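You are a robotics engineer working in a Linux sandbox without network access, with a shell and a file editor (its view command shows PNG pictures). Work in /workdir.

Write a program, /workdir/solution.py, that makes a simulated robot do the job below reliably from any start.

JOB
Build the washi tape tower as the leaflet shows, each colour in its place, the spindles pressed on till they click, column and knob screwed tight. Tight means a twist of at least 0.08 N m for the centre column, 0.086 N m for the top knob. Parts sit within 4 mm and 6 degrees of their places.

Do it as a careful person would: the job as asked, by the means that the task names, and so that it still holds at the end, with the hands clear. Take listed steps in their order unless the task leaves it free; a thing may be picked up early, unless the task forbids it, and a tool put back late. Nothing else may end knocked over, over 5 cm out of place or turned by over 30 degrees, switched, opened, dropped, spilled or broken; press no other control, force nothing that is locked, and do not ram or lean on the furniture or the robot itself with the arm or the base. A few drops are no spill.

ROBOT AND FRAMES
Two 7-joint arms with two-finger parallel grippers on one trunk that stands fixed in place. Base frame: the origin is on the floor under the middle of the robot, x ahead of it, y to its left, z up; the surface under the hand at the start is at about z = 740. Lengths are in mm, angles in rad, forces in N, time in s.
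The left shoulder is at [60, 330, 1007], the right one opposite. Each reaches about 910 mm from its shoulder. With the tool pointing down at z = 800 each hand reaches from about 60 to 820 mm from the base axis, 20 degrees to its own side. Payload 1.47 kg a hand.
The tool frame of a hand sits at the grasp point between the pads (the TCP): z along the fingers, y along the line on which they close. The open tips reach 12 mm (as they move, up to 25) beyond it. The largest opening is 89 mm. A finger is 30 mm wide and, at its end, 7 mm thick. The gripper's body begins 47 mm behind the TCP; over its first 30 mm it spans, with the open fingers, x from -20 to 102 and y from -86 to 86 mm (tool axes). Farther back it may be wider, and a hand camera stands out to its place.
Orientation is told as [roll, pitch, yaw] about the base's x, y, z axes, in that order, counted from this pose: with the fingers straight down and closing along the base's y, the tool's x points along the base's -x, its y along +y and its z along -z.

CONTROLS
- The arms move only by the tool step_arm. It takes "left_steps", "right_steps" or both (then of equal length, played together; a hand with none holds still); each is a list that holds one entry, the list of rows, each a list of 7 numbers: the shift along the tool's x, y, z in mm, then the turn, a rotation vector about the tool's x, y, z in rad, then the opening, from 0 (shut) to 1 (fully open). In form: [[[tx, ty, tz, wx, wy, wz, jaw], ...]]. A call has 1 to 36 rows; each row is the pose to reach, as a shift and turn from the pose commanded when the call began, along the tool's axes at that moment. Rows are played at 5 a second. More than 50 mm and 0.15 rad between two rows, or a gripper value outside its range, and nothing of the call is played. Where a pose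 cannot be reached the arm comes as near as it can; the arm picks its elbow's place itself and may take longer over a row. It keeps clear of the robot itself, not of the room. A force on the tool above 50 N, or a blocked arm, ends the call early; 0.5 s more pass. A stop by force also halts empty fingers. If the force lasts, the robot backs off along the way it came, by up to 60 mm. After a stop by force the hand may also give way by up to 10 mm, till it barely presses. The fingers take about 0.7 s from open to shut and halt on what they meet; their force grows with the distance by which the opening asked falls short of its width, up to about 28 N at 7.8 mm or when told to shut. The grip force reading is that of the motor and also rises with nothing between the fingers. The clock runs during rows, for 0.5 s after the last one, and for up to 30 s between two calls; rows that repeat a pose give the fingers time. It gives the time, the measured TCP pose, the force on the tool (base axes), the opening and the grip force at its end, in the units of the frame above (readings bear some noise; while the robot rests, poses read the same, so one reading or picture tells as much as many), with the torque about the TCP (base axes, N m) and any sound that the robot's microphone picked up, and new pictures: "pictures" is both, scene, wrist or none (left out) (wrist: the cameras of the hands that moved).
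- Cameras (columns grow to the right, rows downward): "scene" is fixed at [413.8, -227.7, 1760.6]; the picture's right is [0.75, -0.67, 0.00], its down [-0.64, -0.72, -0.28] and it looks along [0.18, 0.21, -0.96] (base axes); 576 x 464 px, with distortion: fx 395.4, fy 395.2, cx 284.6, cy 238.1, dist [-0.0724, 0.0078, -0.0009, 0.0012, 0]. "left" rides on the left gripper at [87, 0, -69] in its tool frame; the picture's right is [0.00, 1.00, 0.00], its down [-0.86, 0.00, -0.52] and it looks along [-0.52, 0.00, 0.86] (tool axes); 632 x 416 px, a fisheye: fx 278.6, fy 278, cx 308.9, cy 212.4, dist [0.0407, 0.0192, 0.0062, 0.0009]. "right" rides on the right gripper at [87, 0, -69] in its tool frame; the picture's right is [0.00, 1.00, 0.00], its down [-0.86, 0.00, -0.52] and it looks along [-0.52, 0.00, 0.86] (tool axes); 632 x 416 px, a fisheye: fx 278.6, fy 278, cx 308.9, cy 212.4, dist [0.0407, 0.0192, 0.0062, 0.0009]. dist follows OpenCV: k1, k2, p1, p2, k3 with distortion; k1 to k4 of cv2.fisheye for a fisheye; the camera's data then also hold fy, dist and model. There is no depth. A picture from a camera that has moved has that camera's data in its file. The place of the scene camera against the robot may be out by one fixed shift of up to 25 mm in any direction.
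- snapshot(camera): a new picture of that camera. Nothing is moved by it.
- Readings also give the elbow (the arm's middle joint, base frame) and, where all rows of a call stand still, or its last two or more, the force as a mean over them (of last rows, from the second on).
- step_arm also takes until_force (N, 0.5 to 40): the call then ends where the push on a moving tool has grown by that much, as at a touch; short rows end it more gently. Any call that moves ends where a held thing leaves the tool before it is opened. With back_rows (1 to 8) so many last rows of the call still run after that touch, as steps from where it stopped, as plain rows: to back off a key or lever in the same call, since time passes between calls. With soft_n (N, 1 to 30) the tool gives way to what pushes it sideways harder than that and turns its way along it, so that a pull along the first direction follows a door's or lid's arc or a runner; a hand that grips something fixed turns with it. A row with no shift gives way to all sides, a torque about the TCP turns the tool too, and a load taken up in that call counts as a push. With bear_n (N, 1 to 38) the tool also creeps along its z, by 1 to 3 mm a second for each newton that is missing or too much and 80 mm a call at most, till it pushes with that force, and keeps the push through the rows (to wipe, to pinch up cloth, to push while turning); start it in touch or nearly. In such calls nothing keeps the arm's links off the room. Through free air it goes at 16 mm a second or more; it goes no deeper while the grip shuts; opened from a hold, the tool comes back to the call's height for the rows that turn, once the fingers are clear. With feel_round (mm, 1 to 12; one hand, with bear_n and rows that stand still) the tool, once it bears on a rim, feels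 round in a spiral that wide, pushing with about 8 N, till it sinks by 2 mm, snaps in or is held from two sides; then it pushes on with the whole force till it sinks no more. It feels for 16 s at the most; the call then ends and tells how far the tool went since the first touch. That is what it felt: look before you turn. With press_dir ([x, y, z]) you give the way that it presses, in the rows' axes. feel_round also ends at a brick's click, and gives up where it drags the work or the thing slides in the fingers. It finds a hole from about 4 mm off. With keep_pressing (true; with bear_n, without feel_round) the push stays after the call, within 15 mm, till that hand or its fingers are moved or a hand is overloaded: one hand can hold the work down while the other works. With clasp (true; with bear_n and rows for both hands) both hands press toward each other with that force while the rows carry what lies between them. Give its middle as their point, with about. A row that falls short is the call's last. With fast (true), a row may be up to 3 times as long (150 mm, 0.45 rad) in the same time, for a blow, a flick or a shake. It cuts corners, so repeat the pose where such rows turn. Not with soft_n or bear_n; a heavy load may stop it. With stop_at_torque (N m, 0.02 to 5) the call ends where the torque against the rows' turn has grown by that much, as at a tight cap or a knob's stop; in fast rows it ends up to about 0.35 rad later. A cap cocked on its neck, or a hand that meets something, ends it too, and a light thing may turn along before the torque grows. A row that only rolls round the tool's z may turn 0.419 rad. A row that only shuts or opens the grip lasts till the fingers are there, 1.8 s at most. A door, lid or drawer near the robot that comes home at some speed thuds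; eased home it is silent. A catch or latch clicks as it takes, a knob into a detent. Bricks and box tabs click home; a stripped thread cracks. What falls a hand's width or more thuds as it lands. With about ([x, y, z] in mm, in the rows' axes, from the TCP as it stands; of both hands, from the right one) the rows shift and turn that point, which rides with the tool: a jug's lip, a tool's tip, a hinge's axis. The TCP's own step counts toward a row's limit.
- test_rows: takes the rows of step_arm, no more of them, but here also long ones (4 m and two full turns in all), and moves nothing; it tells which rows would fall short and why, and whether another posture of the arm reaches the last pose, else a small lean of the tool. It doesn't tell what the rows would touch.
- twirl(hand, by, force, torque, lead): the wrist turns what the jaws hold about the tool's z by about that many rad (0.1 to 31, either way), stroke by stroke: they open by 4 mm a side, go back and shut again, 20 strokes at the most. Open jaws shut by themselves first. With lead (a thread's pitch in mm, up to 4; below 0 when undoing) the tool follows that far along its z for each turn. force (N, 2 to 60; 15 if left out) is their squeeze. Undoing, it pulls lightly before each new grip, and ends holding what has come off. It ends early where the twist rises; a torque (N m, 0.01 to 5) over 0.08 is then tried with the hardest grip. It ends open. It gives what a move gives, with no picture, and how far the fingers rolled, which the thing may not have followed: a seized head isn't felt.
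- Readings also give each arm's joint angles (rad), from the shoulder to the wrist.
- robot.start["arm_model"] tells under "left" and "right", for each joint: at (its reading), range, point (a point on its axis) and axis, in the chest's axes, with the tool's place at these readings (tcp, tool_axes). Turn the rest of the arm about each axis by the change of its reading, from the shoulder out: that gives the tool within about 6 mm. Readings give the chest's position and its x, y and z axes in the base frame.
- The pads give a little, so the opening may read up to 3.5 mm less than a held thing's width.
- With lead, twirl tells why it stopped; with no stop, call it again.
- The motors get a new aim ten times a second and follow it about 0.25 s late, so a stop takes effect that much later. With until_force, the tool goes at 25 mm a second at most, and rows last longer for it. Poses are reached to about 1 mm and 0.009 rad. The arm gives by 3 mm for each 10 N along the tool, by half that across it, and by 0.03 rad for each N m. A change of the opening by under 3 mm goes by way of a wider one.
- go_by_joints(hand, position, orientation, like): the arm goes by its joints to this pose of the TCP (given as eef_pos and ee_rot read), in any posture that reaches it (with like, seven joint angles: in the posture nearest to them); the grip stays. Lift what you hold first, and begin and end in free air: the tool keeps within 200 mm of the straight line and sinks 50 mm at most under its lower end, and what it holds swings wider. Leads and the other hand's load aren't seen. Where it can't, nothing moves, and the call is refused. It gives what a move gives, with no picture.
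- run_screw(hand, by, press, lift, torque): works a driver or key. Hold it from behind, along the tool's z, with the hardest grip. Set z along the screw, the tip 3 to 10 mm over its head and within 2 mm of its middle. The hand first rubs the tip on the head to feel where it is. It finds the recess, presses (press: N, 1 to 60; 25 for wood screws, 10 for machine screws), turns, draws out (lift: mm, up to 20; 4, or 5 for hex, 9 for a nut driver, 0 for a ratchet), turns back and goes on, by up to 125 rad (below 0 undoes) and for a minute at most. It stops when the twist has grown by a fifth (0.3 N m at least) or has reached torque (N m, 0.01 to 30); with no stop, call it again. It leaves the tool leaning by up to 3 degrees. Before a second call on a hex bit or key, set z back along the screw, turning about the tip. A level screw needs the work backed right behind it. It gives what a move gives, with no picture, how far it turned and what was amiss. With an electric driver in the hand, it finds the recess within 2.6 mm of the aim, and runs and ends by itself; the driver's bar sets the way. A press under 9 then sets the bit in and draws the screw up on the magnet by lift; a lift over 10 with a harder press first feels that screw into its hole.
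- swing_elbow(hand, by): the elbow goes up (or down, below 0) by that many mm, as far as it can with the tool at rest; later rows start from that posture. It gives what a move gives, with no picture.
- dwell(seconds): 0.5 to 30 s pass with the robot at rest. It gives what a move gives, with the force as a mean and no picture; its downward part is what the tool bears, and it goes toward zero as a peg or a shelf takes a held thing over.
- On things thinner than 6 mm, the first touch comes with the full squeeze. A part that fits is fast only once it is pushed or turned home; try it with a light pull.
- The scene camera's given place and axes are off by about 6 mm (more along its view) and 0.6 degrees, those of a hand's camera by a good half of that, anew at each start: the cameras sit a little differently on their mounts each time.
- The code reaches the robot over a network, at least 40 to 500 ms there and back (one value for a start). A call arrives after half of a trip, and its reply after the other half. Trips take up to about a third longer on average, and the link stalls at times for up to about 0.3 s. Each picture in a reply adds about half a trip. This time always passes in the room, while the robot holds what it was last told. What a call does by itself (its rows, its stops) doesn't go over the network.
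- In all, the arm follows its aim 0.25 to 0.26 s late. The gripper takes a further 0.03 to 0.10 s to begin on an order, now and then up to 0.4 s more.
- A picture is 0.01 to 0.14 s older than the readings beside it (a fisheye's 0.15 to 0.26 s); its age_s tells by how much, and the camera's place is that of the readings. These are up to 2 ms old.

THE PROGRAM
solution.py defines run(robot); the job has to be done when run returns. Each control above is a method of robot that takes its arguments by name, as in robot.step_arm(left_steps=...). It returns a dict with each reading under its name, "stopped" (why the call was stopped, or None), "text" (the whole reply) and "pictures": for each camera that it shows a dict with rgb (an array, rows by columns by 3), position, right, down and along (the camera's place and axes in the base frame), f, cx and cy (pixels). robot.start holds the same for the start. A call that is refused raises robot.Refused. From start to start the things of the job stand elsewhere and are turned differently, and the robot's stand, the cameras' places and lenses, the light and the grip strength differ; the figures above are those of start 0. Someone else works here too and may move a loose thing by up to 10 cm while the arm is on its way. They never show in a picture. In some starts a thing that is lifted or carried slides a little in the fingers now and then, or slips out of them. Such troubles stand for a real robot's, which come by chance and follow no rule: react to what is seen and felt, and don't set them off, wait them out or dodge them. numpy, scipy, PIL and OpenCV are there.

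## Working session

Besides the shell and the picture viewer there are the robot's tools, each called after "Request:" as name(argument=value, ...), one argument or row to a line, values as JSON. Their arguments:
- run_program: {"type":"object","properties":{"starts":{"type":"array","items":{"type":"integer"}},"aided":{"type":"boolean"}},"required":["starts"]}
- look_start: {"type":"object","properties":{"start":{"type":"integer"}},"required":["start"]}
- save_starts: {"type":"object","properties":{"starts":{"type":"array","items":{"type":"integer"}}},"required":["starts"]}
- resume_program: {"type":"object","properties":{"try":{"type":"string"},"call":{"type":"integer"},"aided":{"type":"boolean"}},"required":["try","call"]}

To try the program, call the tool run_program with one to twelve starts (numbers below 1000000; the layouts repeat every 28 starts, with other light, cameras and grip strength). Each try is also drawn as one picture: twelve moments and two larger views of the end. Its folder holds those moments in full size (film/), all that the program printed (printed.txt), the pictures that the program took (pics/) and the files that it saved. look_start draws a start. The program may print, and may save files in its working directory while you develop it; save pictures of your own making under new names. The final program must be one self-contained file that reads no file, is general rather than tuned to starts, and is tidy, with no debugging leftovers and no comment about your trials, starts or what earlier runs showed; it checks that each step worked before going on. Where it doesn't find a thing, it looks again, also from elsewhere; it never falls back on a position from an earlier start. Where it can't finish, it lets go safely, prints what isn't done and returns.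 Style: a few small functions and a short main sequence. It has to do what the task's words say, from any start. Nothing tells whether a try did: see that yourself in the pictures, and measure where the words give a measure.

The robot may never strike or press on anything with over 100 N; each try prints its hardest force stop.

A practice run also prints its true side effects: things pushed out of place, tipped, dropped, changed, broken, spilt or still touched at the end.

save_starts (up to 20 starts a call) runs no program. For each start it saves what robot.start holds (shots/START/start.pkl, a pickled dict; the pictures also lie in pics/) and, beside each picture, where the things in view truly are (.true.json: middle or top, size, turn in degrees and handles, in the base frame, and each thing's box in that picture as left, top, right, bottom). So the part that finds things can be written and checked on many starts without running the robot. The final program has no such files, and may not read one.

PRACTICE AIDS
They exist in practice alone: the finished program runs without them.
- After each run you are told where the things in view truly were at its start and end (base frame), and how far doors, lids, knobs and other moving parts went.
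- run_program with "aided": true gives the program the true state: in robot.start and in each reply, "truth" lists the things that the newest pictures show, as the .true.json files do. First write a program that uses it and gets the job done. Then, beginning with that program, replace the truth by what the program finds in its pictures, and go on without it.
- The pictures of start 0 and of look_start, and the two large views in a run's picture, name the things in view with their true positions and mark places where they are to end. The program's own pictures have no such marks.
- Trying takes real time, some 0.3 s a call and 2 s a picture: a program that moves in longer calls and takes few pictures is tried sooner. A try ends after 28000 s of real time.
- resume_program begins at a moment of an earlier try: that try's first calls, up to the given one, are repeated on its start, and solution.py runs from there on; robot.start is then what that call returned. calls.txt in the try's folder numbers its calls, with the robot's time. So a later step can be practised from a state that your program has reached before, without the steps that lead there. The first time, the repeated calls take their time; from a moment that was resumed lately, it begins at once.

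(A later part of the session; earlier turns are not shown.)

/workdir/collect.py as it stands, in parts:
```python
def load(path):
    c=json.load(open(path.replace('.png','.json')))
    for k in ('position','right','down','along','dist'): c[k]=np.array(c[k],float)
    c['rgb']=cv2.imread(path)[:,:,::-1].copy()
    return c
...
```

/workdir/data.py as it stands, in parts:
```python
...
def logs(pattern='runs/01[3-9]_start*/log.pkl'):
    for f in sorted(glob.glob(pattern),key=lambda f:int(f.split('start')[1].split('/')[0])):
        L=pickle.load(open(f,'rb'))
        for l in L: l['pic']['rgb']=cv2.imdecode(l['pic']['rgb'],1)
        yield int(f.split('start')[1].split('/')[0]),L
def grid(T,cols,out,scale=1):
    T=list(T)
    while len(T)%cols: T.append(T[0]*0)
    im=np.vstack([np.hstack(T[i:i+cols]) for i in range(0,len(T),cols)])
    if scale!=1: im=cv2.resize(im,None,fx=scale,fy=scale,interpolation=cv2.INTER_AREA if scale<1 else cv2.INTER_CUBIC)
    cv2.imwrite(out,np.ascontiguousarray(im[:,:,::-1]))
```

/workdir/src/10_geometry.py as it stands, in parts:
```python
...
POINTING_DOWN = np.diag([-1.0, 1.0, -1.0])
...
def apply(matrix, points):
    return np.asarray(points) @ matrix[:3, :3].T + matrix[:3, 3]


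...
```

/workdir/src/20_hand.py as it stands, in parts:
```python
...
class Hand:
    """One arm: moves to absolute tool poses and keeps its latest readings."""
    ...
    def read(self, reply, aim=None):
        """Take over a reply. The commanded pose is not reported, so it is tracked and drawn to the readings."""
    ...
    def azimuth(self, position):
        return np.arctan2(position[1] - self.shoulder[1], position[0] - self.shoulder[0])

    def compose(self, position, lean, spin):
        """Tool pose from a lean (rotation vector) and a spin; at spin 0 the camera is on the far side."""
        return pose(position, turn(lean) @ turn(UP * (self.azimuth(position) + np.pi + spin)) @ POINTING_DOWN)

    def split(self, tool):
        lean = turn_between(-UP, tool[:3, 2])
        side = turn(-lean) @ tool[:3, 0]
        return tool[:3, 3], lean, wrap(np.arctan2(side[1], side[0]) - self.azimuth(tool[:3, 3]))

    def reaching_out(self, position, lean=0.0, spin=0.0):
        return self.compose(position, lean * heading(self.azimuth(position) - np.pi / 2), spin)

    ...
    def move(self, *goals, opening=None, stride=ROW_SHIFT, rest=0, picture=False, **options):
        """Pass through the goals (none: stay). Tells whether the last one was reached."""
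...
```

```bash
cd /workdir && cat src/00_head.py src/10_geometry.py src/20_hand.py && cat collect.py data.py cam.py sheet.py
```

```text
"""Builds the washi tape tower with two arms, guided by the hand cameras and by touch."""
import itertools

import cv2
import numpy as np
from scipy import ndimage
from scipy.optimize import least_squares, linear_sum_assignment
from scipy.spatial.transform import Rotation

# ---------------------------------------------------------------- geometry

UP = np.array([0.0, 0.0, 1.0])
POINTING_DOWN = np.diag([-1.0, 1.0, -1.0])


def pose(position=(0, 0, 0), axes=np.eye(3)):
    matrix = np.eye(4)
    matrix[:3, :3], matrix[:3, 3] = axes, position
    return matrix


def turn(vector):
    return Rotation.from_rotvec(vector).as_matrix()


def turn_between(a, b):
    """Rotation vector of the shortest turn from direction a to direction b."""
    normal = np.cross(a, b)
    size = np.linalg.norm(normal)
    return normal / size * np.arctan2(size, a @ b) if size > 1e-9 else np.array([np.pi * (a @ b < 0), 0, 0])


def rotation_vector(axes):
    return Rotation.from_matrix(axes).as_rotvec()


def shifted(matrix, by):
    return pose(matrix[:3, 3] + by, matrix[:3, :3])


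def apply(matrix, points):
    return np.asarray(points) @ matrix[:3, :3].T + matrix[:3, 3]


def heading(angle):
    return np.stack([np.cos(angle), np.sin(angle), np.zeros_like(angle)], -1)


def wrap(angle, period=2 * np.pi):
    return (angle + period / 2) % period - period / 2


def unit(vectors):
    return vectors / np.maximum(np.linalg.norm(vectors, axis=-1, keepdims=True), 1e-9)


def tilt_of(matrix):
    return np.arccos(np.clip(matrix[2, 2], -1, 1))


# ---------------------------------------------------------------- arms

FULL_OPENING = 88.9
WRIST_BACK, WRIST_SIDE, ARM_LENGTH = 246.8, 76.0, 649.0
ROW_SHIFT, ROW_TURN, MOST_ROWS = 45.0, 0.14, 36


def fingertip(opening):
    """How far the tips reach beyond the TCP at this opening."""
    return np.sqrt(55.0 ** 2 - (opening / 2 - 9) ** 2) - 29.9


class Hand:
    """One arm: moves to absolute tool poses and keeps its latest readings."""

    def __init__(self, robot, side):
        self.robot, self.side = robot, side
        self.sign = 1 if side == "left" else -1
        self.shoulder = np.add(robot.start["chest position"], robot.start["arm_model"][side]["point"][0])
        self.opening = FULL_OPENING
        self.mount = np.eye(4)
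        self.read(robot.start)

    def read(self, reply, aim=None):
        """Take over a reply. The commanded pose is not reported, so it is tracked and drawn to the readings."""
        axes = Rotation.from_euler("xyz", reply[self.side + "_ee_rot"]).as_matrix() @ POINTING_DOWN
        self.pose = pose(reply[self.side + "_eef_pos"], axes)
        self.width = reply[self.side + "_width"]
        self.roll_joint = reply[self.side + "_joint angles"][6]
        self.reply = reply
        self.arrived = aim is not None and not reply["stopped"] and np.allclose(self.pose, aim, atol=4) \
            and np.allclose(axes, aim[:3, :3], atol=0.04)
        self.aim = shifted(self.pose, 0.6 * (aim - self.pose)[:3, 3]) if self.arrived else self.pose
        return reply

    def azimuth(self, position):
        return np.arctan2(position[1] - self.shoulder[1], position[0] - self.shoulder[0])

    def compose(self, position, lean, spin):
        """Tool pose from a lean (rotation vector) and a spin; at spin 0 the camera is on the far side."""
        return pose(position, turn(lean) @ turn(UP * (self.azimuth(position) + np.pi + spin)) @ POINTING_DOWN)

    def split(self, tool):
        lean = turn_between(-UP, tool[:3, 2])
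        side = turn(-lean) @ tool[:3, 0]
        return tool[:3, 3], lean, wrap(np.arctan2(side[1], side[0]) - self.azimuth(tool[:3, 3]))

    def reaching_out(self, position, lean=0.0, spin=0.0):
        return self.compose(position, lean * heading(self.azimuth(position) - np.pi / 2), spin)

    def slack(self, tool):
        """How much farther the arm could stretch at this tool pose."""
        to_shoulder = self.shoulder - (tool[:3, 3] - WRIST_BACK * tool[:3, 2])
        along = to_shoulder @ tool[:3, 2]
        return ARM_LENGTH - np.hypot(along, np.sqrt(to_shoulder @ to_shoulder - along ** 2) - WRIST_SIDE)

    def path(self, goals, stride):
        """Rows of poses through the goals, spinning the way that stays within the last joint's range."""
        position, lean, spin = self.split(self.aim)
        joint = self.sign * self.roll_joint
        last = np.r_[position, lean, joint + wrap(spin - joint)]
        for goal in goals:
            position, lean, spin = self.split(goal)
            same_side = abs(wrap(spin - last[6])) < 0.3
            end = np.r_[position, lean, last[6] + wrap(spin - last[6]) if same_side else spin]
            change = end - last
            swing = np.linalg.norm(change[3:6]) + abs(change[6] + self.azimuth(end) - self.azimuth(last))
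            count = int(max(np.linalg.norm(change[:3]) / stride, 1.15 * swing / ROW_TURN)) + 1
            for share in np.arange(1, count + 1) / count:
                point = last + share * change
                drift = (1 - share) * self.azimuth(last) + share * self.azimuth(end) - self.azimuth(point)
                yield self.compose(point[:3], point[3:6], point[6] + drift)
            last = end

    def move(self, *goals, opening=None, stride=ROW_SHIFT, rest=0, picture=False, **options):
        """Pass through the goals (none: stay). Tells whether the last one was reached."""
        self.opening = self.opening if opening is None else min(opening, FULL_OPENING)
        todo = list(self.path(goals or [self.aim], stride))
        todo += [todo[-1]] * (2 if picture else rest)
        while todo:
            rows, back = [], np.linalg.inv(self.aim)
            while todo and len(rows) < MOST_ROWS and (not rows or np.linalg.norm(rows[-1][3:6]) < 2.9):
                aim = todo.pop(0)
                step = back @ aim
                rows.append([*map(float, np.r_[step[:3, 3], rotation_vector(step[:3, :3])]),
                             float(self.opening / FULL_OPENING)])
            self.read(self.robot.step_arm(**{self.side + "_steps": [rows]}, **options,
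                                          pictures="wrist" if picture and not todo else "none"), aim)
            if not self.arrived:
                break
        return self.arrived


def load(path):
    c=json.load(open(path.replace('.png','.json')))
    for k in ('position','right','down','along','dist'): c[k]=np.array(c[k],float)
    c['rgb']=cv2.imread(path)[:,:,::-1].copy()
    return c
def project(c,P):
    P=np.asarray(P,float); d=P-c['position']
    x,y,z=d@c['right'],d@c['down'],d@c['along']
    k=c['dist']
    if c['model']=='fisheye':
        r=np.hypot(x,y)+1e-9; t=np.arctan2(r,z); t2=t*t
        s=t*(1+t2*(k[0]+t2*(k[1]+t2*(k[2]+t2*k[3]))))/r
        u,v=x*s,y*s
    else:
        x,y=x/z,y/z; r2=x*x+y*y; s=1+r2*(k[0]+r2*(k[1]+r2*k[4]))
        u=x*s+2*k[2]*x*y+k[3]*(r2+2*x*x); v=y*s+k[2]*(r2+2*y*y)+2*k[3]*x*y
    return np.stack([c['cx']+c['f']*u,c['cy']+c['fy']*v],-1)
def ortho(c,x0,x1,y0,y1,z,res=1.0,slope=0):
    xs=np.arange(x1,x0,-res); ys=np.arange(y1,y0,-res)
    X,Y=np.meshgrid(xs,ys,indexing='ij')
    uv=project(c,np.stack([X,Y,z+slope*(X-x0)],-1)).astype(np.float32)
    return cv2.remap(c['rgb'],uv[...,0],uv[...,1],cv2.INTER_CUBIC)
import pickle
def run(robot):
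    H={s:Hand(robot,s) for s in('left','right')}; log=[]; known={}
    rng=np.random.default_rng(int(robot.start['left_eef_pos'][0]*10))
    def shot(h,goals,tag,opening=88.9):
        ok=h.move(*goals,picture=True,opening=opening)
        if not ok:
            print('short',tag,[l for l in h.reply['text'].split('\n') if 'short' in l or 'stopped' in l],h.reply[h.side+'_joint angles'])
        r=h.reply if h.side in h.reply['pictures'] else robot.snapshot(camera=h.side)
        log.append(dict(tag=tag,side=h.side,tool=h.pose,width=h.width,pic=r['pictures'][h.side],truth=r['truth'],joints=h.reply[h.side+'_joint angles']))
        for t in r['truth']: known[(t['name'],*[round(x/20) for x in t['centre']])]=t
    def park(h): h.move(pose([*h.pose[:2,3],990],h.pose[:3,:3]),h.reaching_out([430,h.sign*340,1000]))
    for h in H.values(): shot(h,[h.reaching_out([480,h.sign*340,1000],0.25)],'survey')
    for h in H.values():
        s=h.sign
        shot(h,[h.reaching_out([690,s*330,980],0.5)],'survey')
        shot(h,[h.reaching_out([660,s*90,980],0.5)],'survey')
        shot(h,[h.reaching_out([480,s*90,1000],0.25)],'survey')
        B=np.array([t['centre'] for t in known.values() if 'base' in t['name']][0]); B[2]=880
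        d=B-h.shoulder; d[2]=0; B=B-unit(d)*max(0,np.linalg.norm(d)-640)
        shot(h,[h.reaching_out(B+[0,0,40],0,-s*2.0),h.reaching_out(B,0,-s*2.0)],'calib')
        shot(h,[h.reaching_out(B,0,0)],'calib')
        shot(h,[h.reaching_out(B,0,s*2.0)],'calib')
        park(h)
    C=[]
    for l in log:
        if l['tag']!='survey': continue
        o=ortho(l['pic'],300,880,-520,480,758).astype(float); g=np.percentile(o.sum(2),85)
        m=(o.sum(2)<0.45*g)&(o[...,0]>1.3*o[...,1])&(o[...,0]<2.1*o[...,1])&(o[...,2]<o[...,1])&(o.sum(2)>0.1*g)
        m=cv2.morphologyEx(m.astype(np.uint8),cv2.MORPH_CLOSE,np.ones((5,5))); m=cv2.morphologyEx(m,cv2.MORPH_OPEN,np.ones((13,13)))
        for st,c in list(zip(*cv2.connectedComponentsWithStats(m)[2:]))[1:]:
            p=np.array([880-c[1],480-c[0]])
            if 300<st[4]<1100 and all(np.linalg.norm(p-t['centre'][:2])>(55 if 'crown' in t['name'] else 30) for t in known.values()): C.append(p)
    if C:
        C=np.array(C); D=np.linalg.norm(C[:,None]-C,axis=2)<12; k=C[D[np.argmax(D.sum(1)-C[:,0]/2000)]].mean(0)
        known['k']=dict(name='knob',centre=[*k,758],tilt=0,foot_top_z=[740,775]); print('knob',k.round())
    for h in H.values():
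        th=[t for t in known.values() if (t['centre'][1]>-10)==(h.sign>0) and 'base' not in t['name']]
        flat=[t for t in th if 'roll' in t['name'] and t['tilt']==0]; rng.shuffle(flat)
        th=[t for t in th if not any(t is f for f in flat[(2 if h.sign>0 else 0):])]
        for t in sorted(th,key=lambda t:t['centre'][0]):
            c=np.array(t['centre']); spin=rng.uniform(-1.6,1.6)
            for lean in (0,.2,.4,.6,.75):
                z=unit(h.reaching_out(c,lean)[:3,2]); p=c-z*((850 if t['foot_top_z'][1]<800 else 865)-c[2])/-z[2]
                g=h.reaching_out(p,lean,spin*(1-lean))
                if h.slack(g)>12: break
            shot(h,[shifted(h.pose,[0,0,max(0,890-h.pose[2,3])]),shifted(g,[0,0,30]),g],'close '+t['name'],60)
        park(h)
    for l in log:
        l['pic']=dict(l['pic']); l['pic']['rgb']=cv2.imencode('.png',l['pic']['rgb'])[1]
    pickle.dump(log,open('log.pkl','wb'))
import pickle,glob,cv2,numpy as np
def logs(pattern='runs/01[3-9]_start*/log.pkl'):
    for f in sorted(glob.glob(pattern),key=lambda f:int(f.split('start')[1].split('/')[0])):
        L=pickle.load(open(f,'rb'))
        for l in L: l['pic']['rgb']=cv2.imdecode(l['pic']['rgb'],1)
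        yield int(f.split('start')[1].split('/')[0]),L
def grid(T,cols,out,scale=1):
    T=list(T)
    while len(T)%cols: T.append(T[0]*0)
    im=np.vstack([np.hstack(T[i:i+cols]) for i in range(0,len(T),cols)])
    if scale!=1: im=cv2.resize(im,None,fx=scale,fy=scale,interpolation=cv2.INTER_AREA if scale<1 else cv2.INTER_CUBIC)
    cv2.imwrite(out,np.ascontiguousarray(im[:,:,::-1]))
import numpy as np, cv2, json
def load(path):
    c=json.load(open(path.replace('.png','.json')))
    for k in ('position','right','down','along','dist'): c[k]=np.array(c[k],float)
    c['rgb']=cv2.imread(path)[:,:,::-1].copy()
    return c
def project(c,P):
    P=np.asarray(P,float); d=P-c['position']
    x,y,z=d@c['right'],d@c['down'],d@c['along']
    k=c['dist']
    if c['model']=='fisheye':
        r=np.hypot(x,y)+1e-9; t=np.arctan2(r,z); t2=t*t
        s=t*(1+t2*(k[0]+t2*(k[1]+t2*(k[2]+t2*k[3]))))/r
        u,v=x*s,y*s
    else:
        x,y=x/z,y/z; r2=x*x+y*y; s=1+r2*(k[0]+r2*(k[1]+r2*k[4]))
        u=x*s+2*k[2]*x*y+k[3]*(r2+2*x*x); v=y*s+k[2]*(r2+2*y*y)+2*k[3]*x*y
    return np.stack([c['cx']+c['f']*u,c['cy']+c['fy']*v],-1)
def ortho(c,x0,x1,y0,y1,z,res=1.0,slope=0):
    xs=np.arange(x1,x0,-res); ys=np.arange(y1,y0,-res)
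    X,Y=np.meshgrid(xs,ys,indexing='ij')
    uv=project(c,np.stack([X,Y,z+slope*(X-x0)],-1)).astype(np.float32)
    return cv2.remap(c['rgb'],uv[...,0],uv[...,1],cv2.INTER_CUBIC)
def ray(c,uv):
    K=np.array([[c['f'],0,c['cx']],[0,c['fy'],c['cy']],[0,0,1]])
    p=np.array(uv,float).reshape(-1,1,2)
    n=(cv2.fisheye.undistortPoints(p,K,c['dist']) if c['model']=='fisheye' else cv2.undistortPoints(p,K,c['dist'])).reshape(-1,2)
    d=n[:,:1]*c['right']+n[:,1:]*c['down']+c['along']
    return d/np.linalg.norm(d,axis=1,keepdims=True)
def tri(obs):
    A=0;b=0
    for c,uv in obs:
        d=ray(c,uv)[0]; M=np.eye(3)-np.outer(d,d); A=A+M; b=b+M@c['position']
    return np.linalg.solve(A,b)
def onz(c,uv,z):
    d=ray(c,uv); return c['position']+d*((z-c['position'][2])/d[:,2:])
import sys,cv2,numpy as np,glob
def sheet(fs,out,cols=2,crop=None,scale=1,rot=True):
    ims=[]
    for f in fs:
        im=cv2.imread(f)
        if im.shape[1]==632 and rot: im=cv2.rotate(im,cv2.ROTATE_180)
        elif im.shape[1]!=632: im=cv2.resize(im,(632,416))
        if crop: im=im[crop[1]:crop[3],crop[0]:crop[2]]
        im=cv2.resize(im,None,fx=scale,fy=scale,interpolation=cv2.INTER_CUBIC)
        cv2.putText(im,f.split('/')[-1][:-4],(3,14),0,0.45,(0,0,255),1)
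        ims.append(im)
    while len(ims)%cols: ims.append(ims[0]*0)
    cv2.imwrite(out,np.vstack([np.hstack(ims[i:i+cols]) for i in range(0,len(ims),cols)]))
```

```bash
cd /workdir && python -c "
from data import *
import pickle
L=pickle.load(open('runs/014_start1/log.pkl','rb'))
for l in L: print(l['tag'][:22],l['side'],l['tool'][:3,3].round(),np.round(l['joints'],2))
print(L[0]['pic'].keys())
print({k:v for k,v in L[0]['pic'].items() if k!='rgb'})
"; ls runs/014_start1; head -c 1500 runs/014_start1/calls.txt
```

```text
survey left [ 480.  340. 1000.] [ 0.62 -0.44 -0.58  2.38 -0.33  0.92  0.26]
survey right [ 480. -340. 1000.] [ 0.61 -0.44 -0.56  2.38 -0.33  0.91  0.25]
survey left [689. 329. 980.] [ 0.62  0.27 -0.66  1.92  0.32  0.52 -0.22]
survey left [660.  90. 980.] [ 0.85  0.31 -0.5   1.85  0.27  0.53 -0.18]
survey left [ 480.   90. 1001.] [ 0.98 -0.17 -0.44  2.18 -0.1   0.86  0.07]
calib left [619.  18. 881.] [ 0.73  0.68 -0.31  1.36  0.22  1.13 -2.12]
calib left [619.  18. 880.] [ 0.95  0.77 -0.66  1.34  0.47  1.2  -0.25]
calib left [619.  18. 880.] [ 1.11  0.91 -0.97  1.31  0.74  1.3   1.63]
survey right [ 692. -330.  978.] [ 0.59  0.28 -0.63  1.91  0.32  0.52 -0.21]
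survey right [660. -91. 980.] [ 0.82  0.3  -0.48  1.85  0.26  0.53 -0.18]
survey right [480. -90. 999.] [ 0.96 -0.16 -0.42  2.19 -0.1   0.85  0.08]
calib right [609.  -2. 880.] [ 0.73  0.68 -0.28  1.35  0.2   1.13 -2.11]
calib right [609.  -1. 879.] [ 0.97  0.76 -0.64  1.34  0.46  1.18 -0.24]
calib right [610.  -2. 880.] [ 1.14  0.89 -0.95  1.32  0.72  1.28  1.63]
close new washi roll left [388. 149. 850.] [ 1.68 -0.31 -1.18  2.53 -0.41  0.78  0.92]
close brass collar left [449.  91. 850.] [ 2.51 -0.35 -1.92  2.24 -0.45  0.83  0.45]
close new washi roll left [456. 225. 851.] [ 1.82 -0.47 -1.52  2.4  -0.64  0.87 -0.48]
close new washi roll left [456.  32. 850.] [ 2.74 -0.5  -2.02  2.08 -0.57  0.91  0.15]
close new washi roll left [666. 136. 850.] [ 2.88 -0.87 -2.29  1.38 -0.67  1.19  0.29]
close tape spindle right [ 373. -164.  866.] [ 1.4  -0.37 -0.92  2.59 -0.4   0.83  1.  ]
close tape spindle right [ 428. -146.  850.] [ 2.04 -0.46 -1.55  2.39 -0.62  0.87 -0.5 ]
close knob right [478. -94. 850.] [ 2.71 -0.34 -2.15  2.15 -0.39  0.84  1.57]
close tape spindle right [ 541. -335.  865.] [ 2.3  -0.26 -2.28  2.14 -0.26  0.85  1.13]
close three-armed crow right [ 669. -243.  851.] [ 2.73 -0.75 -2.39  1.51 -0.56  1.1   1.1 ]
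close centre column right [ 764. -241.  865.] [ 2.76 -0.98 -2.28  1.21 -0.79  1.06  0.04]
dict_keys(['position', 'right', 'down', 'along', 'f', 'cx', 'cy', 'fy', 'dist', 'model', 'age_s', 'rgb'])
{'position': array([ 548.4,  341.7, 1088.7]), 'right': array([ 0.0251, -0.9997, -0.0048]), 'down': array([-0.9559, -0.0254,  0.2926]), 'along': array([-0.2927, -0.0028, -0.9562]), 'f': 278.6, 'cx': 308.9, 'cy': 212.4, 'fy': 278.0, 'dist': array([0.0407, 0.0192, 0.0062, 0.0009]), 'model': 'fisheye', 'age_s': 0.197}
calls.txt
film
film.png
log.pkl
pics
printed.txt
solution.py
1 6.1 s step_arm
2 7.6 s step_arm
3 13.8 s step_arm
4 15.4 s step_arm
5 17.6 s step_arm
6 20.1 s step_arm
7 22.3 s step_arm
8 27.6 s step_arm
9 32.2 s step_arm
10 36.9 s step_arm
11 40.9 s step_arm
12 43.0 s step_arm
13 45.5 s step_arm
14 47.7 s step_arm
15 53.0 s step_arm
16 57.6 s step_arm
17 62.3 s step_arm
18 69.0 s step_arm
19 72.8 s step_arm
20 75.5 s step_arm
21 78.5 s step_arm
22 81.2 s step_arm
23 84.0 s step_arm
24 87.2 s step_arm
25 90.1 s step_arm
26 94.6 s step_arm
27 100.0 s step_arm
28 102.9 s step_arm
29 105.3 s step_arm
30 109.2 s step_arm
31 112.7 s step_arm
```

```bash
cd /workdir && python -c "
from data import *
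for s,L in logs('runs/014_start1/log.pkl'):
    grid([l['pic']['rgb'][::-1,::-1] for l in L if l['tag']=='survey'],3,'view/a.png',0.9)
"
```

```text
(no output)
```

View /workdir/view/a.png

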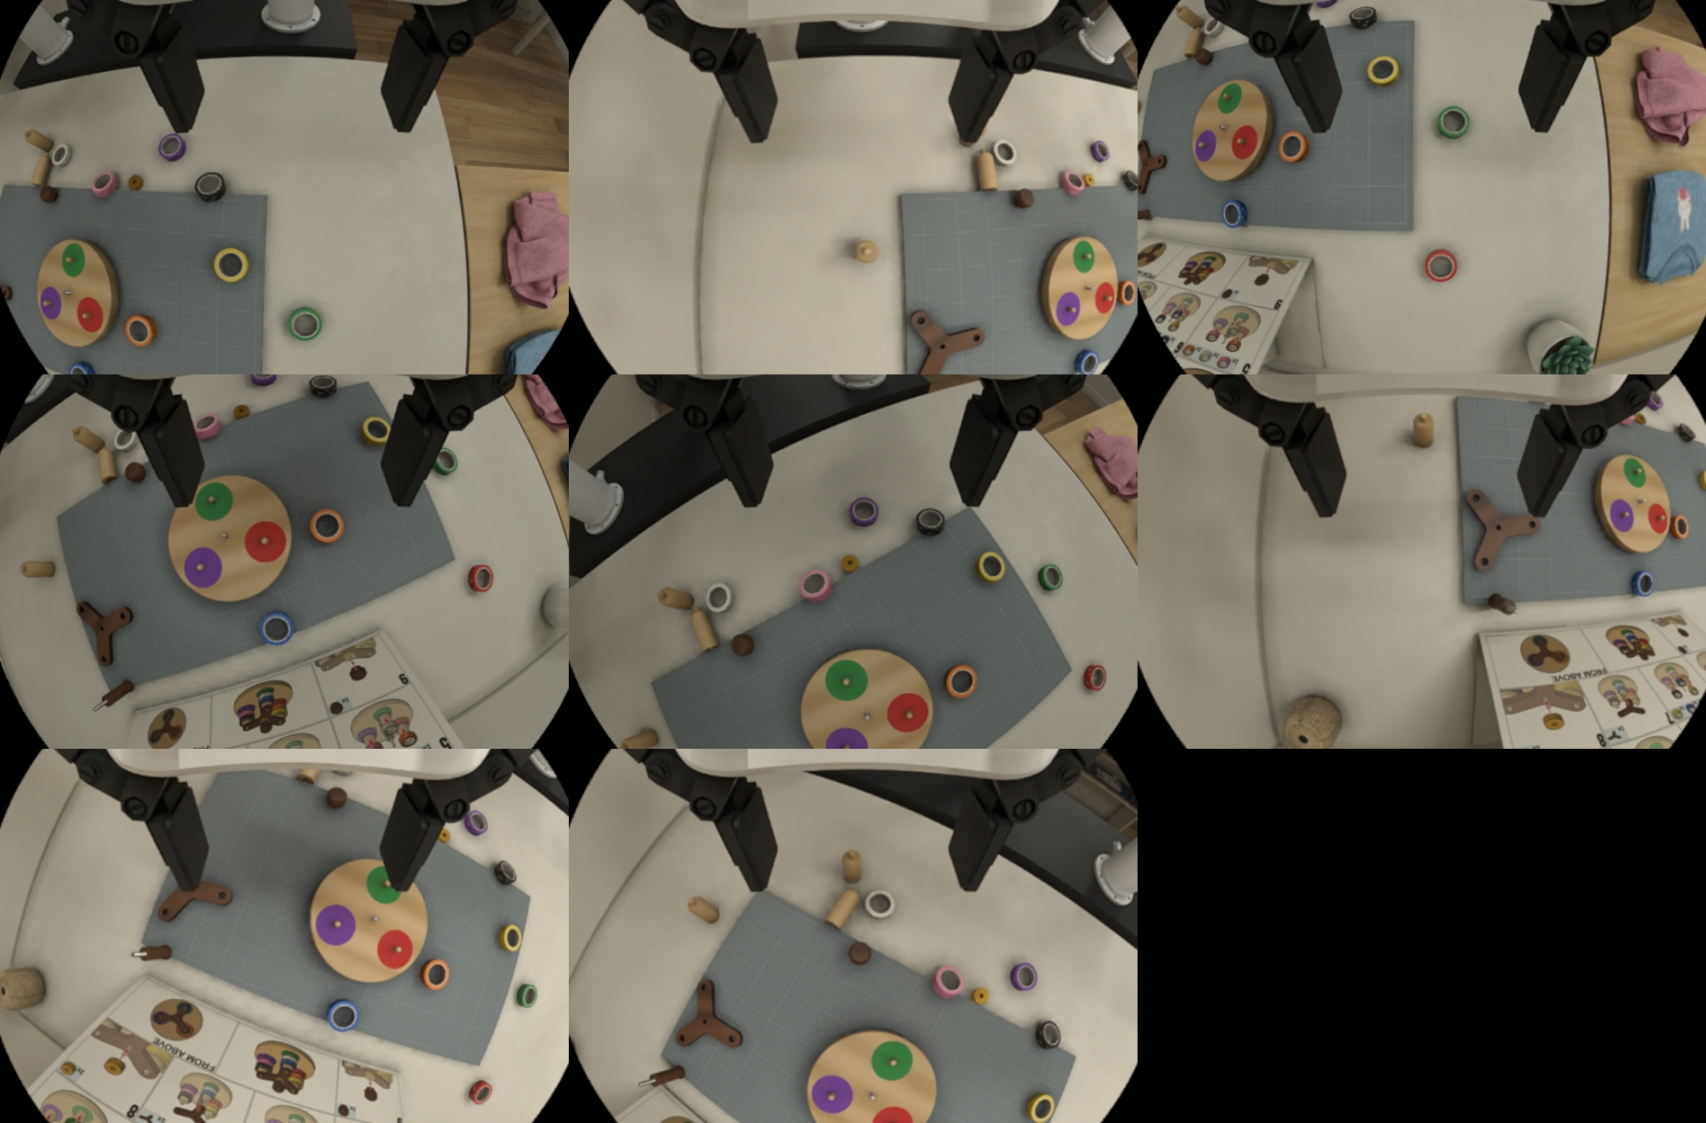

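View /workdir/runs/014_start1/film.png

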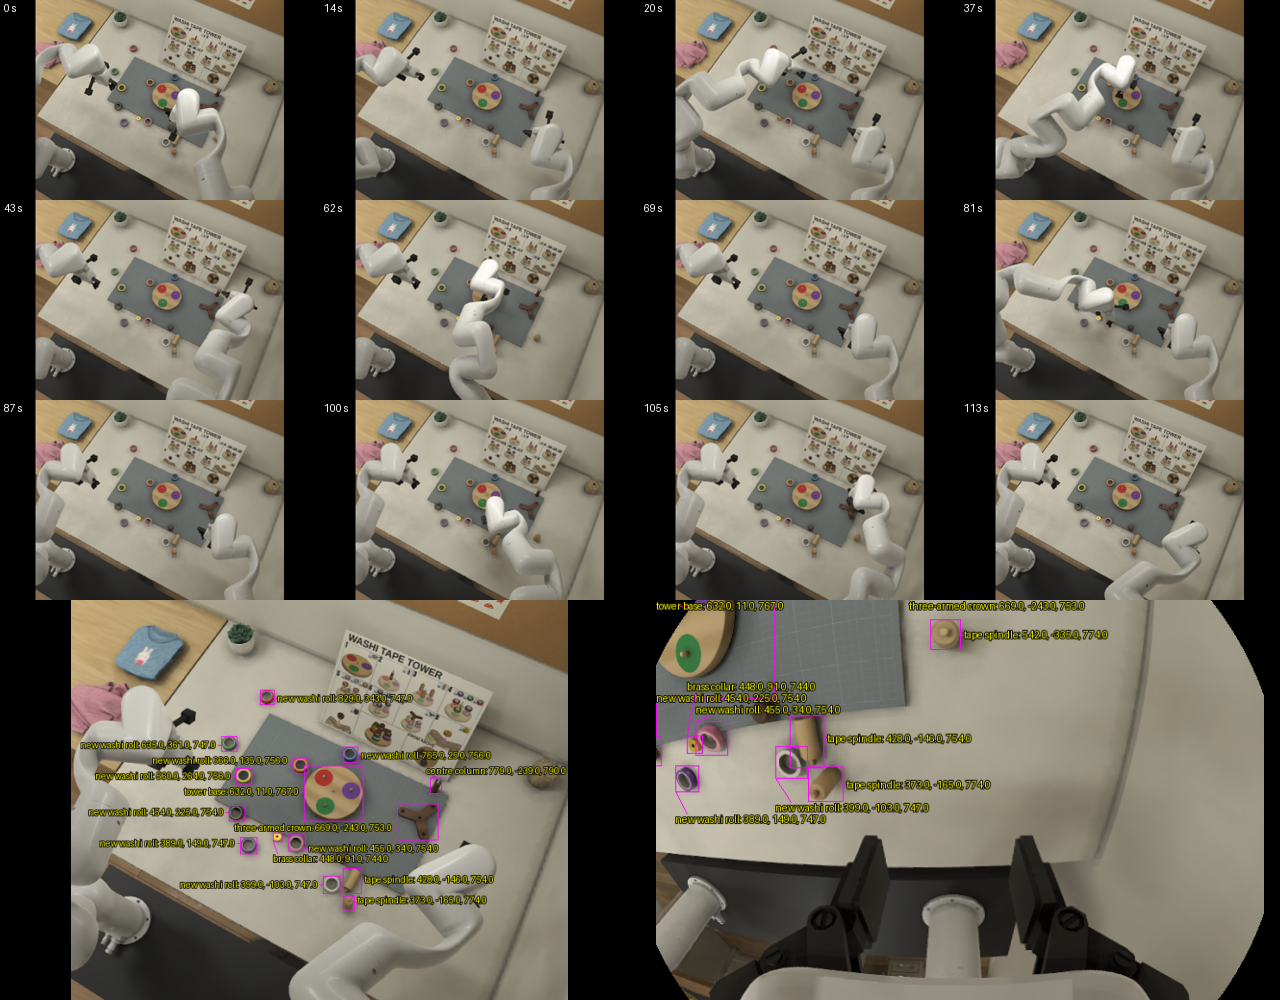

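```bash
cd /workdir && python -c "
import pickle,numpy as np
for s in range(28):
    d=pickle.load(open(f'shots/{s}/start.pkl','rb'))
    print(s,d['left_elbow'],d['right_elbow'],np.round(d['left_eef_pos']),np.round(d['right_eef_pos']))
print(d['arm_model']['left'])
print(d['arm_model']['right'])
"; ls runs/014_start1/film
```

```text
0 [16.3, 383.2, 1295.7] [90.3, -404.4, 1290.5] [ 409.  217. 1034.] [ 436. -154. 1028.]
1 [88.7, 477.3, 1261.4] [93.8, -400.8, 1295.1] [462. 269. 999.] [ 439. -148. 1057.]
2 [43.7, 408.3, 1295.5] [88.8, -437.7, 1282.3] [ 369.  132. 1082.] [ 427. -179. 1050.]
3 [80.1, 482.0, 1260.9] [47.1, -359.1, 1303.9] [ 411.  214. 1039.] [ 381.  -91. 1084.]
4 [93.6, 470.2, 1268.0] [76.2, -349.3, 1305.2] [ 467.  259. 1014.] [ 443. -133. 1049.]
5 [45.6, 365.1, 1303.7] [68.5, -478.7, 1265.4] [ 379.  100. 1087.] [ 408. -219. 1045.]
6 [81.0, 480.2, 1265.9] [49.1, -348.6, 1306.4] [ 412.  211. 1055.] [ 382.  -85. 1062.]
7 [13.5, 379.4, 1299.0] [92.4, -409.3, 1294.9] [ 411.  212. 1076.] [ 435. -157. 1008.]
8 [75.2, 350.8, 1306.4] [69.1, -470.5, 1270.5] [ 443.  134. 1062.] [ 408. -219. 1093.]
9 [20.4, 380.3, 1297.7] [41.8, -393.7, 1297.2] [ 412.  211. 1056.] [ 372. -124. 1098.]
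10 [44.6, 362.0, 1305.3] [34.6, -431.9, 1288.0] [ 428.  177. 1060.] [ 358. -158. 1098.]
11 [78.6, 338.2, 1304.4] [67.2, -483.5, 1262.7] [ 447.  121. 1042.] [ 405. -223. 1040.]
12 [70.0, 433.5, 1288.1] [124.8, -297.9, 1293.5] [ 472.  289. 1006.] [ 496.  -84. 1024.]
13 [39.4, 374.7, 1302.0] [65.6, -478.9, 1266.8] [ 375.  113. 1101.] [ 403. -227. 1085.]
14 [8.4, 388.5, 1296.9] [44.7, -397.0, 1293.5] [ 402.  229. 1086.] [ 372. -123. 1078.]
15 [101.6, 458.8, 1272.1] [38.6, -367.4, 1301.2] [ 473.  248. 1020.] [ 376. -108. 1072.]
16 [40.6, 406.4, 1292.1] [35.0, -371.7, 1296.8] [ 368.  135. 1089.] [ 375. -113. 1087.]
17 [68.1, 422.5, 1289.2] [90.0, -432.8, 1284.1] [ 463.  261. 1054.] [ 429. -174. 1057.]
18 [34.7, 368.3, 1300.0] [80.8, -456.4, 1275.1] [ 421.  191. 1080.] [ 419. -197. 1057.]
19 [78.1, 500.0, 1246.7] [55.9, -332.3, 1303.3] [ 399.  235. 1093.] [ 386.  -65. 1063.]
20 [67.4, 349.7, 1303.3] [89.5, -428.4, 1286.7] [ 440.  142. 1062.] [ 430. -171. 1004.]
21 [85.4, 477.8, 1265.6] [77.0, -343.7, 1302.5] [ 412.  211. 1085.] [ 444. -130. 1050.]
22 [14.3, 383.3, 1298.3] [40.3, -410.6, 1294.8] [ 408.  219. 1052.] [ 366. -138. 1079.]
23 [40.6, 362.1, 1299.7] [67.5, -477.9, 1269.7] [ 427.  178. 1060.] [ 409. -216. 1023.]
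24 [-5.5, 494.4, 1246.3] [112.7, -290.6, 1297.6] [ 401.  370. 1033.] [ 461.  -44. 1014.]
25 [19.1, 377.7, 1296.9] [83.4, -446.4, 1280.1] [ 413.  209. 1068.] [ 423. -187. 1022.]
26 [63.0, 409.1, 1293.6] [88.4, -315.8, 1302.2] [ 425.  183. 1032.] [ 452. -101.  993.]
27 [44.7, 170.8, 1253.7] [48.0, -345.4, 1302.7] [ 457.  277. 1003.] [ 383.  -82. 1099.]
{'at': [-1.17984, -0.64106, 1.05907, 2.16857, 0.56339, 1.35996, 2.78904], 'range': [[-3.05433, 3.05433], [-2.02458, 2.05949], [-3.05433, 3.05433], [-0.05236, 3.15905], [-3.05433, 3.05433], [-1.65806, 3.10669], [-3.05433, 3.05433]], 'point': [[60.0, 330.0, 0.0], [60.0, 330.0, 0.0], [-6.8, 168.0, 234.8], [43.4, 169.6, 250.2], [385.0, 250.7, 242.8], [385.0, 250.7, 242.8], [456.4, 276.8, 145.8]], 'axis': [[0.0, 0.0, -1.0], [-0.9246, 0.381, 0.0], [0.2279, 0.553, -0.8014], [-0.1865, 0.8326, 0.5215], [-0.9182, -0.3365, 0.2089], [-0.3443, 0.9389, -0.001], [-0.0007, 0.0008, 1.0]], 'slides': [False, False, False, False, False, False, False], 'tcp': [456.5, 276.7, -4.0], 'tool_axes': [[-1.0, 0.0011, -0.0007], [0.0011, 1.0, -0.0008], [0.0007, -0.0008, -1.0]]}
{'at': [0.75782, -0.23789, -0.08884, 1.91026, -0.02094, 1.46817, -2.4679], 'range': [[-3.05433, 3.05433], [-2.02458, 2.05949], [-3.05433, 3.05433], [-0.05236, 3.15905], [-3.05433, 3.05433], [-1.65806, 3.10669], [-3.05433, 3.05433]], 'point': [[60.0, -330.0, 0.0], [60.0, -330.0, 0.0], [9.8, -377.5, 284.7], [50.0, -345.9, 297.1], [323.4, -129.7, 339.1], [323.4, -129.7, 339.1], [382.8, -82.3, 242.1]], 'axis': [[0.0, 0.0, 1.0], [-0.6874, 0.7263, 0.0], [-0.1712, -0.162, 0.9718], [-0.622, 0.7827, 0.0209], [0.7775, 0.6206, -0.1023], [-0.6238, 0.7816, 0.0], [0.0001, 0.0001, -1.0]], 'slides': [False, False, False, False, False, False, False], 'tcp': [382.9, -82.3, 92.3], 'tool_axes': [[-1.0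, 0.0, -0.0001], [0.0, 1.0, 0.0001], [0.0001, 0.0001, -1.0]]}
00_0s.png
01_14s.png
02_20s.png
03_37s.png
04_43s.png
05_62s.png
06_69s.png
07_81s.png
08_87s.png
09_100s.png
10_105s.png
11_113s.png
```

```bash
cd /workdir && cat > fk.py <<'E'
import numpy as np,pickle
from scipy.spatial.transform import Rotation as R
_m=pickle.load(open('/workdir/shots/0/start.pkl','rb'))['arm_model']
def fk(side,q):
    m=_m[side]; P=np.array(m['point']+[m['tcp']],float); A=np.array(m['axis'],float); T=np.array(m['tool_axes'],float)
    for i in range(7):
        r=R.from_rotvec(A[i]/np.linalg.norm(A[i])*(q[i]-m['at'][i]))
        P[i+1:]=r.apply(P[i+1:]-P[i])+P[i]; A[i+1:]=r.apply(A[i+1:]) if i<6 else A[i+1:]; T=r.apply(T)
    return P+[0,0,1007],A,T
E
python -c "
from fk import *
L=pickle.load(open('runs/014_start1/log.pkl','rb'))
for l in L:
    P,A,T=fk(l['side'],l['joints']); print(l['tag'][:18],l['side'],l['tool'][:3,3].round(),'elbow',P[3].round(),'j3pt',P[2].round(),'wrist',P[4].round(),'tcp',P[7].round())
"
cat > solution.py <<'E'
def run(robot):
    print({k:v for k,v in robot.start.items() if 'elbow' in k or 'joint' in k or 'eef_pos' in k})
E
```

```text
survey left [ 480.  340. 1000.] elbow [   7.  403. 1291.] j3pt [ -42.  403. 1272.] wrist [ 348.  355. 1221.] tcp [ 480.  340. 1000.]
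survey right [ 480. -340. 1000.] elbow [   6. -402. 1291.] j3pt [ -43. -402. 1272.] wrist [ 347. -355. 1221.] tcp [ 481. -340. 1000.]
survey left [689. 329. 980.] elbow [ 176.  287. 1278.] j3pt [ 125.  284. 1289.] wrist [ 506.  313. 1161.] tcp [689. 329. 980.]
survey left [660.  90. 980.] elbow [ 167.  248. 1272.] j3pt [ 119.  264. 1286.] wrist [ 484.  145. 1161.] tcp [660.  90. 980.]
survey left [ 480.   90. 1001.] elbow [  78.  344. 1304.] j3pt [  33.  370. 1296.] wrist [ 366.  162. 1221.] tcp [ 480.   90. 1000.]
calib left [619.  18. 881.] elbow [ 237.  193. 1203.] j3pt [ 198.  207. 1234.] wrist [ 548.   48. 1128.] tcp [619.  18. 881.]
calib left [619.  18. 880.] elbow [ 222.  159. 1189.] j3pt [ 178.  164. 1218.] wrist [ 545.   37. 1128.] tcp [619.  18. 881.]
calib left [619.  18. 880.] elbow [ 209.  126. 1164.] j3pt [ 163.  123. 1188.] wrist [ 545.   28. 1127.] tcp [620.  18. 880.]
survey right [ 692. -330.  978.] elbow [ 178. -288. 1277.] j3pt [ 127. -285. 1289.] wrist [ 509. -314. 1160.] tcp [ 691. -330.  978.]
survey right [660. -91. 980.] elbow [ 167. -250. 1273.] j3pt [ 119. -266. 1287.] wrist [ 484. -148. 1161.] tcp [660. -92. 980.]
survey right [480. -90. 999.] elbow [  77. -343. 1304.] j3pt [  32. -369. 1296.] wrist [ 365. -161. 1219.] tcp [480. -90. 999.]
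calib right [609.  -2. 880.] elbow [ 236. -191. 1203.] j3pt [ 197. -207. 1235.] wrist [ 541.  -35. 1127.] tcp [610.  -3. 880.]
calib right [609.  -1. 879.] elbow [ 217. -156. 1191.] j3pt [ 174. -164. 1220.] wrist [ 536.  -24. 1126.] tcp [609.  -1. 879.]
calib right [610.  -2. 880.] elbow [ 202. -124. 1168.] j3pt [ 155. -124. 1192.] wrist [ 533.  -15. 1127.] tcp [610.  -2. 881.]
close new washi ro left [388. 149. 850.] elbow [ 116.  394. 1292.] j3pt [  70.  419. 1286.] wrist [ 338.  204. 1098.] tcp [388. 148. 851.]
close brass collar left [449.  91. 850.] elbow [ 184.  359. 1276.] j3pt [ 141.  389. 1282.] wrist [ 400.  149. 1097.] tcp [448.  91. 850.]
close new washi ro left [456. 225. 851.] elbow [ 142.  444. 1269.] j3pt [  92.  459. 1268.] wrist [ 398.  275. 1097.] tcp [455. 225. 850.]
close new washi ro left [456.  32. 850.] elbow [ 226.  349. 1253.] j3pt [ 189.  385. 1264.] wrist [ 417.  100. 1096.] tcp [455.  32. 850.]
close new washi ro left [666. 136. 850.] elbow [ 309.  354. 1169.] j3pt [ 277.  387. 1195.] wrist [ 606.  182. 1097.] tcp [666. 136. 850.]
close tape spindle right [ 373. -164.  866.] elbow [  88. -413. 1291.] j3pt [  42. -436. 1280.] wrist [ 320. -219. 1113.] tcp [ 372. -165.  866.]
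close tape spindle right [ 428. -146.  850.] elbow [ 165. -422. 1270.] j3pt [ 119. -447. 1269.] wrist [ 383. -207. 1097.] tcp [ 428. -145.  850.]
close knob right [478. -94. 850.] elbow [ 192. -343. 1273.] j3pt [ 149. -371. 1283.] wrist [ 425. -149. 1097.] tcp [478. -95. 850.]
close tape spindle right [ 541. -335.  865.] elbow [ 161. -383. 1282.] j3pt [ 109. -385. 1291.] wrist [ 466. -349. 1112.] tcp [ 541. -336.  865.]
close three-armed  right [ 669. -243.  851.] elbow [ 284. -389. 1194.] j3pt [ 244. -411. 1221.] wrist [ 602. -277. 1098.] tcp [ 670. -244.  851.]
close centre colum right [ 764. -241.  865.] elbow [ 318. -391. 1143.] j3pt [ 285. -421. 1171.] wrist [ 649. -284. 1092.] tcp [ 764. -241.  865.]
```

Request:
resume_program(
  try="014_start1",
  call=30,
  aided=true,
)

```text
start 1: the program ran to its end; ended at 109 s after 0 calls; force stops 0; side effects: pressed on wallx- with the arm or base; picture: runs/015_start1/film.png
truly, at the start (base frame, mm): tower base middle [632.0, 11.0, 767.0], turned -90.0 degrees; new washi roll middle [829.0, 343.0, 747.0], turned -152.0 degrees; new washi roll middle [666.0, 135.0, 756.0], turned -159.0 degrees; new washi roll middle [560.0, 264.0, 756.0], turned 169.0 degrees; new washi roll middle [635.0, 361.0, 747.0], turned -12.0 degrees; new washi roll middle [399.0, -103.0, 747.0], turned 4.0 degrees; new washi roll middle [765.0, 25.0, 756.0], turned -51.0 degrees; new washi roll middle [389.0, 149.0, 747.0], turned -178.0 degrees; new washi roll middle [455.0, 34.0, 754.0], turned 164.0 degrees; new washi roll middle [454.0, 225.0, 754.0], turned 155.0 degrees; three-armed crown middle [669.0, -243.0, 753.0], turned -54.0 degrees; brass collar middle [448.0, 91.0, 744.0], turned 88.0 degrees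; centre column middle [779.0, -239.0, 790.0], turned -170.0 degrees; tape spindle middle [373.0, -165.0, 774.0], turned -94.0 degrees; tape spindle middle [542.0, -335.0, 774.0], turned 136.0 degrees; tape spindle middle [428.0, -146.0, 754.0], turned 89.0 degrees
truly, at the end (base frame, mm): tower base middle [632.0, 11.0, 767.0], turned -90.0 degrees; new washi roll middle [829.0, 343.0, 747.0], turned -152.0 degrees; new washi roll middle [666.0, 135.0, 756.0], turned -159.0 degrees; new washi roll middle [560.0, 264.0, 756.0], turned 169.0 degrees; new washi roll middle [635.0, 361.0, 747.0], turned -12.0 degrees; new washi roll middle [399.0, -103.0, 747.0], turned 4.0 degrees; new washi roll middle [765.0, 25.0, 756.0], turned -51.0 degrees; new washi roll middle [389.0, 149.0, 747.0], turned -178.0 degrees; new washi roll middle [455.0, 34.0, 754.0], turned 164.0 degrees; new washi roll middle [454.0, 225.0, 754.0], turned 155.0 degrees; three-armed crown middle [669.0, -243.0, 753.0], turned -54.0 degrees; brass collar middle [448.0, 91.0, 744.0], turned 88.0 degrees; centre column middle [779.0, -239.0, 790.0], turned -170.0 degrees; tape spindle middle [373.0, -165.0, 774.0], turned -94.0 degrees; tape spindle middle [542.0, -335.0, 774.0], turned 136.0 degrees; tape spindle middle [428.0, -146.0, 754.0], turned 89.0 degrees
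{'left_eef_pos': [429.9, 338.0, 1001.2], 'left_joint angles': [2.194, 0.531, -2.365, 2.285, 0.379, 1.274, -0.33], 'left_elbow': [19.6, 214.1, 1280.5], 'right_eef_pos': [764.0, -241.4, 865.2], 'right_joint angles': [2.759, -0.977, -2.281, 1.211, -0.792, 1.063, 0.04], 'right_elbow': [316.9, -390.8, 1143.7], "right joints allow a turn about the tool's z of": [3.142, -3.142]}
```

Request:
resume_program(
  try="014_start1",
  call=24,
  aided=true,
)

```text
start 1: the program ran to its end; ended at 87 s after 0 calls; force stops 0; side effects: pressed on wallx- with the arm or base; picture: runs/016_start1/film.png
truly, at the start (base frame, mm): tower base middle [632.0, 11.0, 767.0], turned -90.0 degrees; new washi roll middle [829.0, 343.0, 747.0], turned -152.0 degrees; new washi roll middle [666.0, 135.0, 756.0], turned -159.0 degrees; new washi roll middle [560.0, 264.0, 756.0], turned 169.0 degrees; new washi roll middle [635.0, 361.0, 747.0], turned -12.0 degrees; new washi roll middle [399.0, -103.0, 747.0], turned 4.0 degrees; new washi roll middle [765.0, 25.0, 756.0], turned -51.0 degrees; new washi roll middle [389.0, 149.0, 747.0], turned -178.0 degrees; new washi roll middle [455.0, 34.0, 754.0], turned 164.0 degrees; new washi roll middle [454.0, 225.0, 754.0], turned 155.0 degrees; three-armed crown middle [669.0, -243.0, 753.0], turned -54.0 degrees; brass collar middle [448.0, 91.0, 744.0], turned 88.0 degrees; centre column middle [779.0, -239.0, 790.0], turned -170.0 degrees; tape spindle middle [373.0, -165.0, 774.0], turned -94.0 degrees; tape spindle middle [542.0, -335.0, 774.0], turned 136.0 degrees; tape spindle middle [428.0, -146.0, 754.0], turned 89.0 degrees
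truly, at the end (base frame, mm): tower base middle [632.0, 11.0, 767.0], turned -90.0 degrees; new washi roll middle [829.0, 343.0, 747.0], turned -152.0 degrees; new washi roll middle [666.0, 135.0, 756.0], turned -159.0 degrees; new washi roll middle [560.0, 264.0, 756.0], turned 169.0 degrees; new washi roll middle [635.0, 361.0, 747.0], turned -12.0 degrees; new washi roll middle [399.0, -103.0, 747.0], turned 4.0 degrees; new washi roll middle [765.0, 25.0, 756.0], turned -51.0 degrees; new washi roll middle [389.0, 149.0, 747.0], turned -178.0 degrees; new washi roll middle [455.0, 34.0, 754.0], turned 164.0 degrees; new washi roll middle [454.0, 225.0, 754.0], turned 155.0 degrees; three-armed crown middle [669.0, -243.0, 753.0], turned -54.0 degrees; brass collar middle [448.0, 91.0, 744.0], turned 88.0 degrees; centre column middle [779.0, -239.0, 790.0], turned -170.0 degrees; tape spindle middle [373.0, -165.0, 774.0], turned -94.0 degrees; tape spindle middle [542.0, -335.0, 774.0], turned 136.0 degrees; tape spindle middle [428.0, -146.0, 754.0], turned 89.0 degrees
{'left_eef_pos': [429.5, 338.1, 1001.0], 'left_joint angles': [2.197, 0.532, -2.368, 2.286, 0.379, 1.272, -0.33], 'left_elbow': [21.2, 210.8, 1277.3], 'right_eef_pos': [441.4, -306.0, 1008.2], 'right_joint angles': [1.244, -0.625, -0.927, 2.227, -0.552, 1.36, 0.618], 'right_elbow': [53.4, -480.2, 1262.8], "left joints allow a turn about the tool's z of": [2.967, -4.014]}
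```

```bash
cd /workdir
cat src/00_head.py src/10_geometry.py src/20_hand.py > solution.py; cat >> solution.py <<'E'
def run(robot):
    for side in ('right','left'):
        h=Hand(robot,side); s=h.sign
        def gbj(g):
            p,lean,spin=h.split(g)
            like=[-s*h.azimuth(p),0.2,0,1.8,0,1.0,s*spin]
            t=h.reply['time_s']
            try:
                r=robot.go_by_joints(hand=side,position=list(map(float,p)),orientation=list(map(float,Rotation.from_matrix(g[:3,:3]@POINTING_DOWN).as_euler('xyz'))),like=list(map(float,like)))
            except robot.Refused as e:
                print('refused',e); return
            h.read(r,g); print('gbj',p,round(spin,2),'dt',round(r['time_s']-t,1),'err',(h.pose-g)[:3,3].round(1),np.round(r[side+'_joint angles'],2),r[side+'_elbow'],r['stopped'],h.arrived)
        def mv(g):
            t=h.reply['time_s'];h.move(g); r=h.reply
            print('mv ',g[:3,3],'dt',round(r['time_s']-t,1),'err',(h.pose-g)[:3,3].round(1),np.round(r[side+'_joint angles'],2),r[side+'_elbow'])
        gbj(h.reaching_out([480,s*340,1000],0.25))
        if side=='right':
            print(h.reply['text'])
            mv(h.reaching_out([690,s*330,980],0.5))
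            mv(h.reaching_out([400,s*90,980],0.0))
            gbj(h.reaching_out([400,s*90,980],0.0,2.8))
            mv(h.reaching_out([620,0,930],0.0,2.8))
            gbj(h.reaching_out([620,0,930],0.0,-2.8))
            mv(h.reaching_out([350,s*400,930],0.0,-2.8))
            gbj(h.compose([450,s*300,950],np.array([0.8,0,0]),1.0))
            gbj(h.compose([450,s*300,950],np.array([-0.8,0,0]),1.0))
            gbj(h.compose([450,s*300,950],np.array([0,0.8,0]),1.0))
            gbj(h.compose([450,s*300,950],np.array([0,-0.8,0]),1.0))
            gbj(h.reaching_out([330,s*330,1000]))
E
```

```text
(no output)
```

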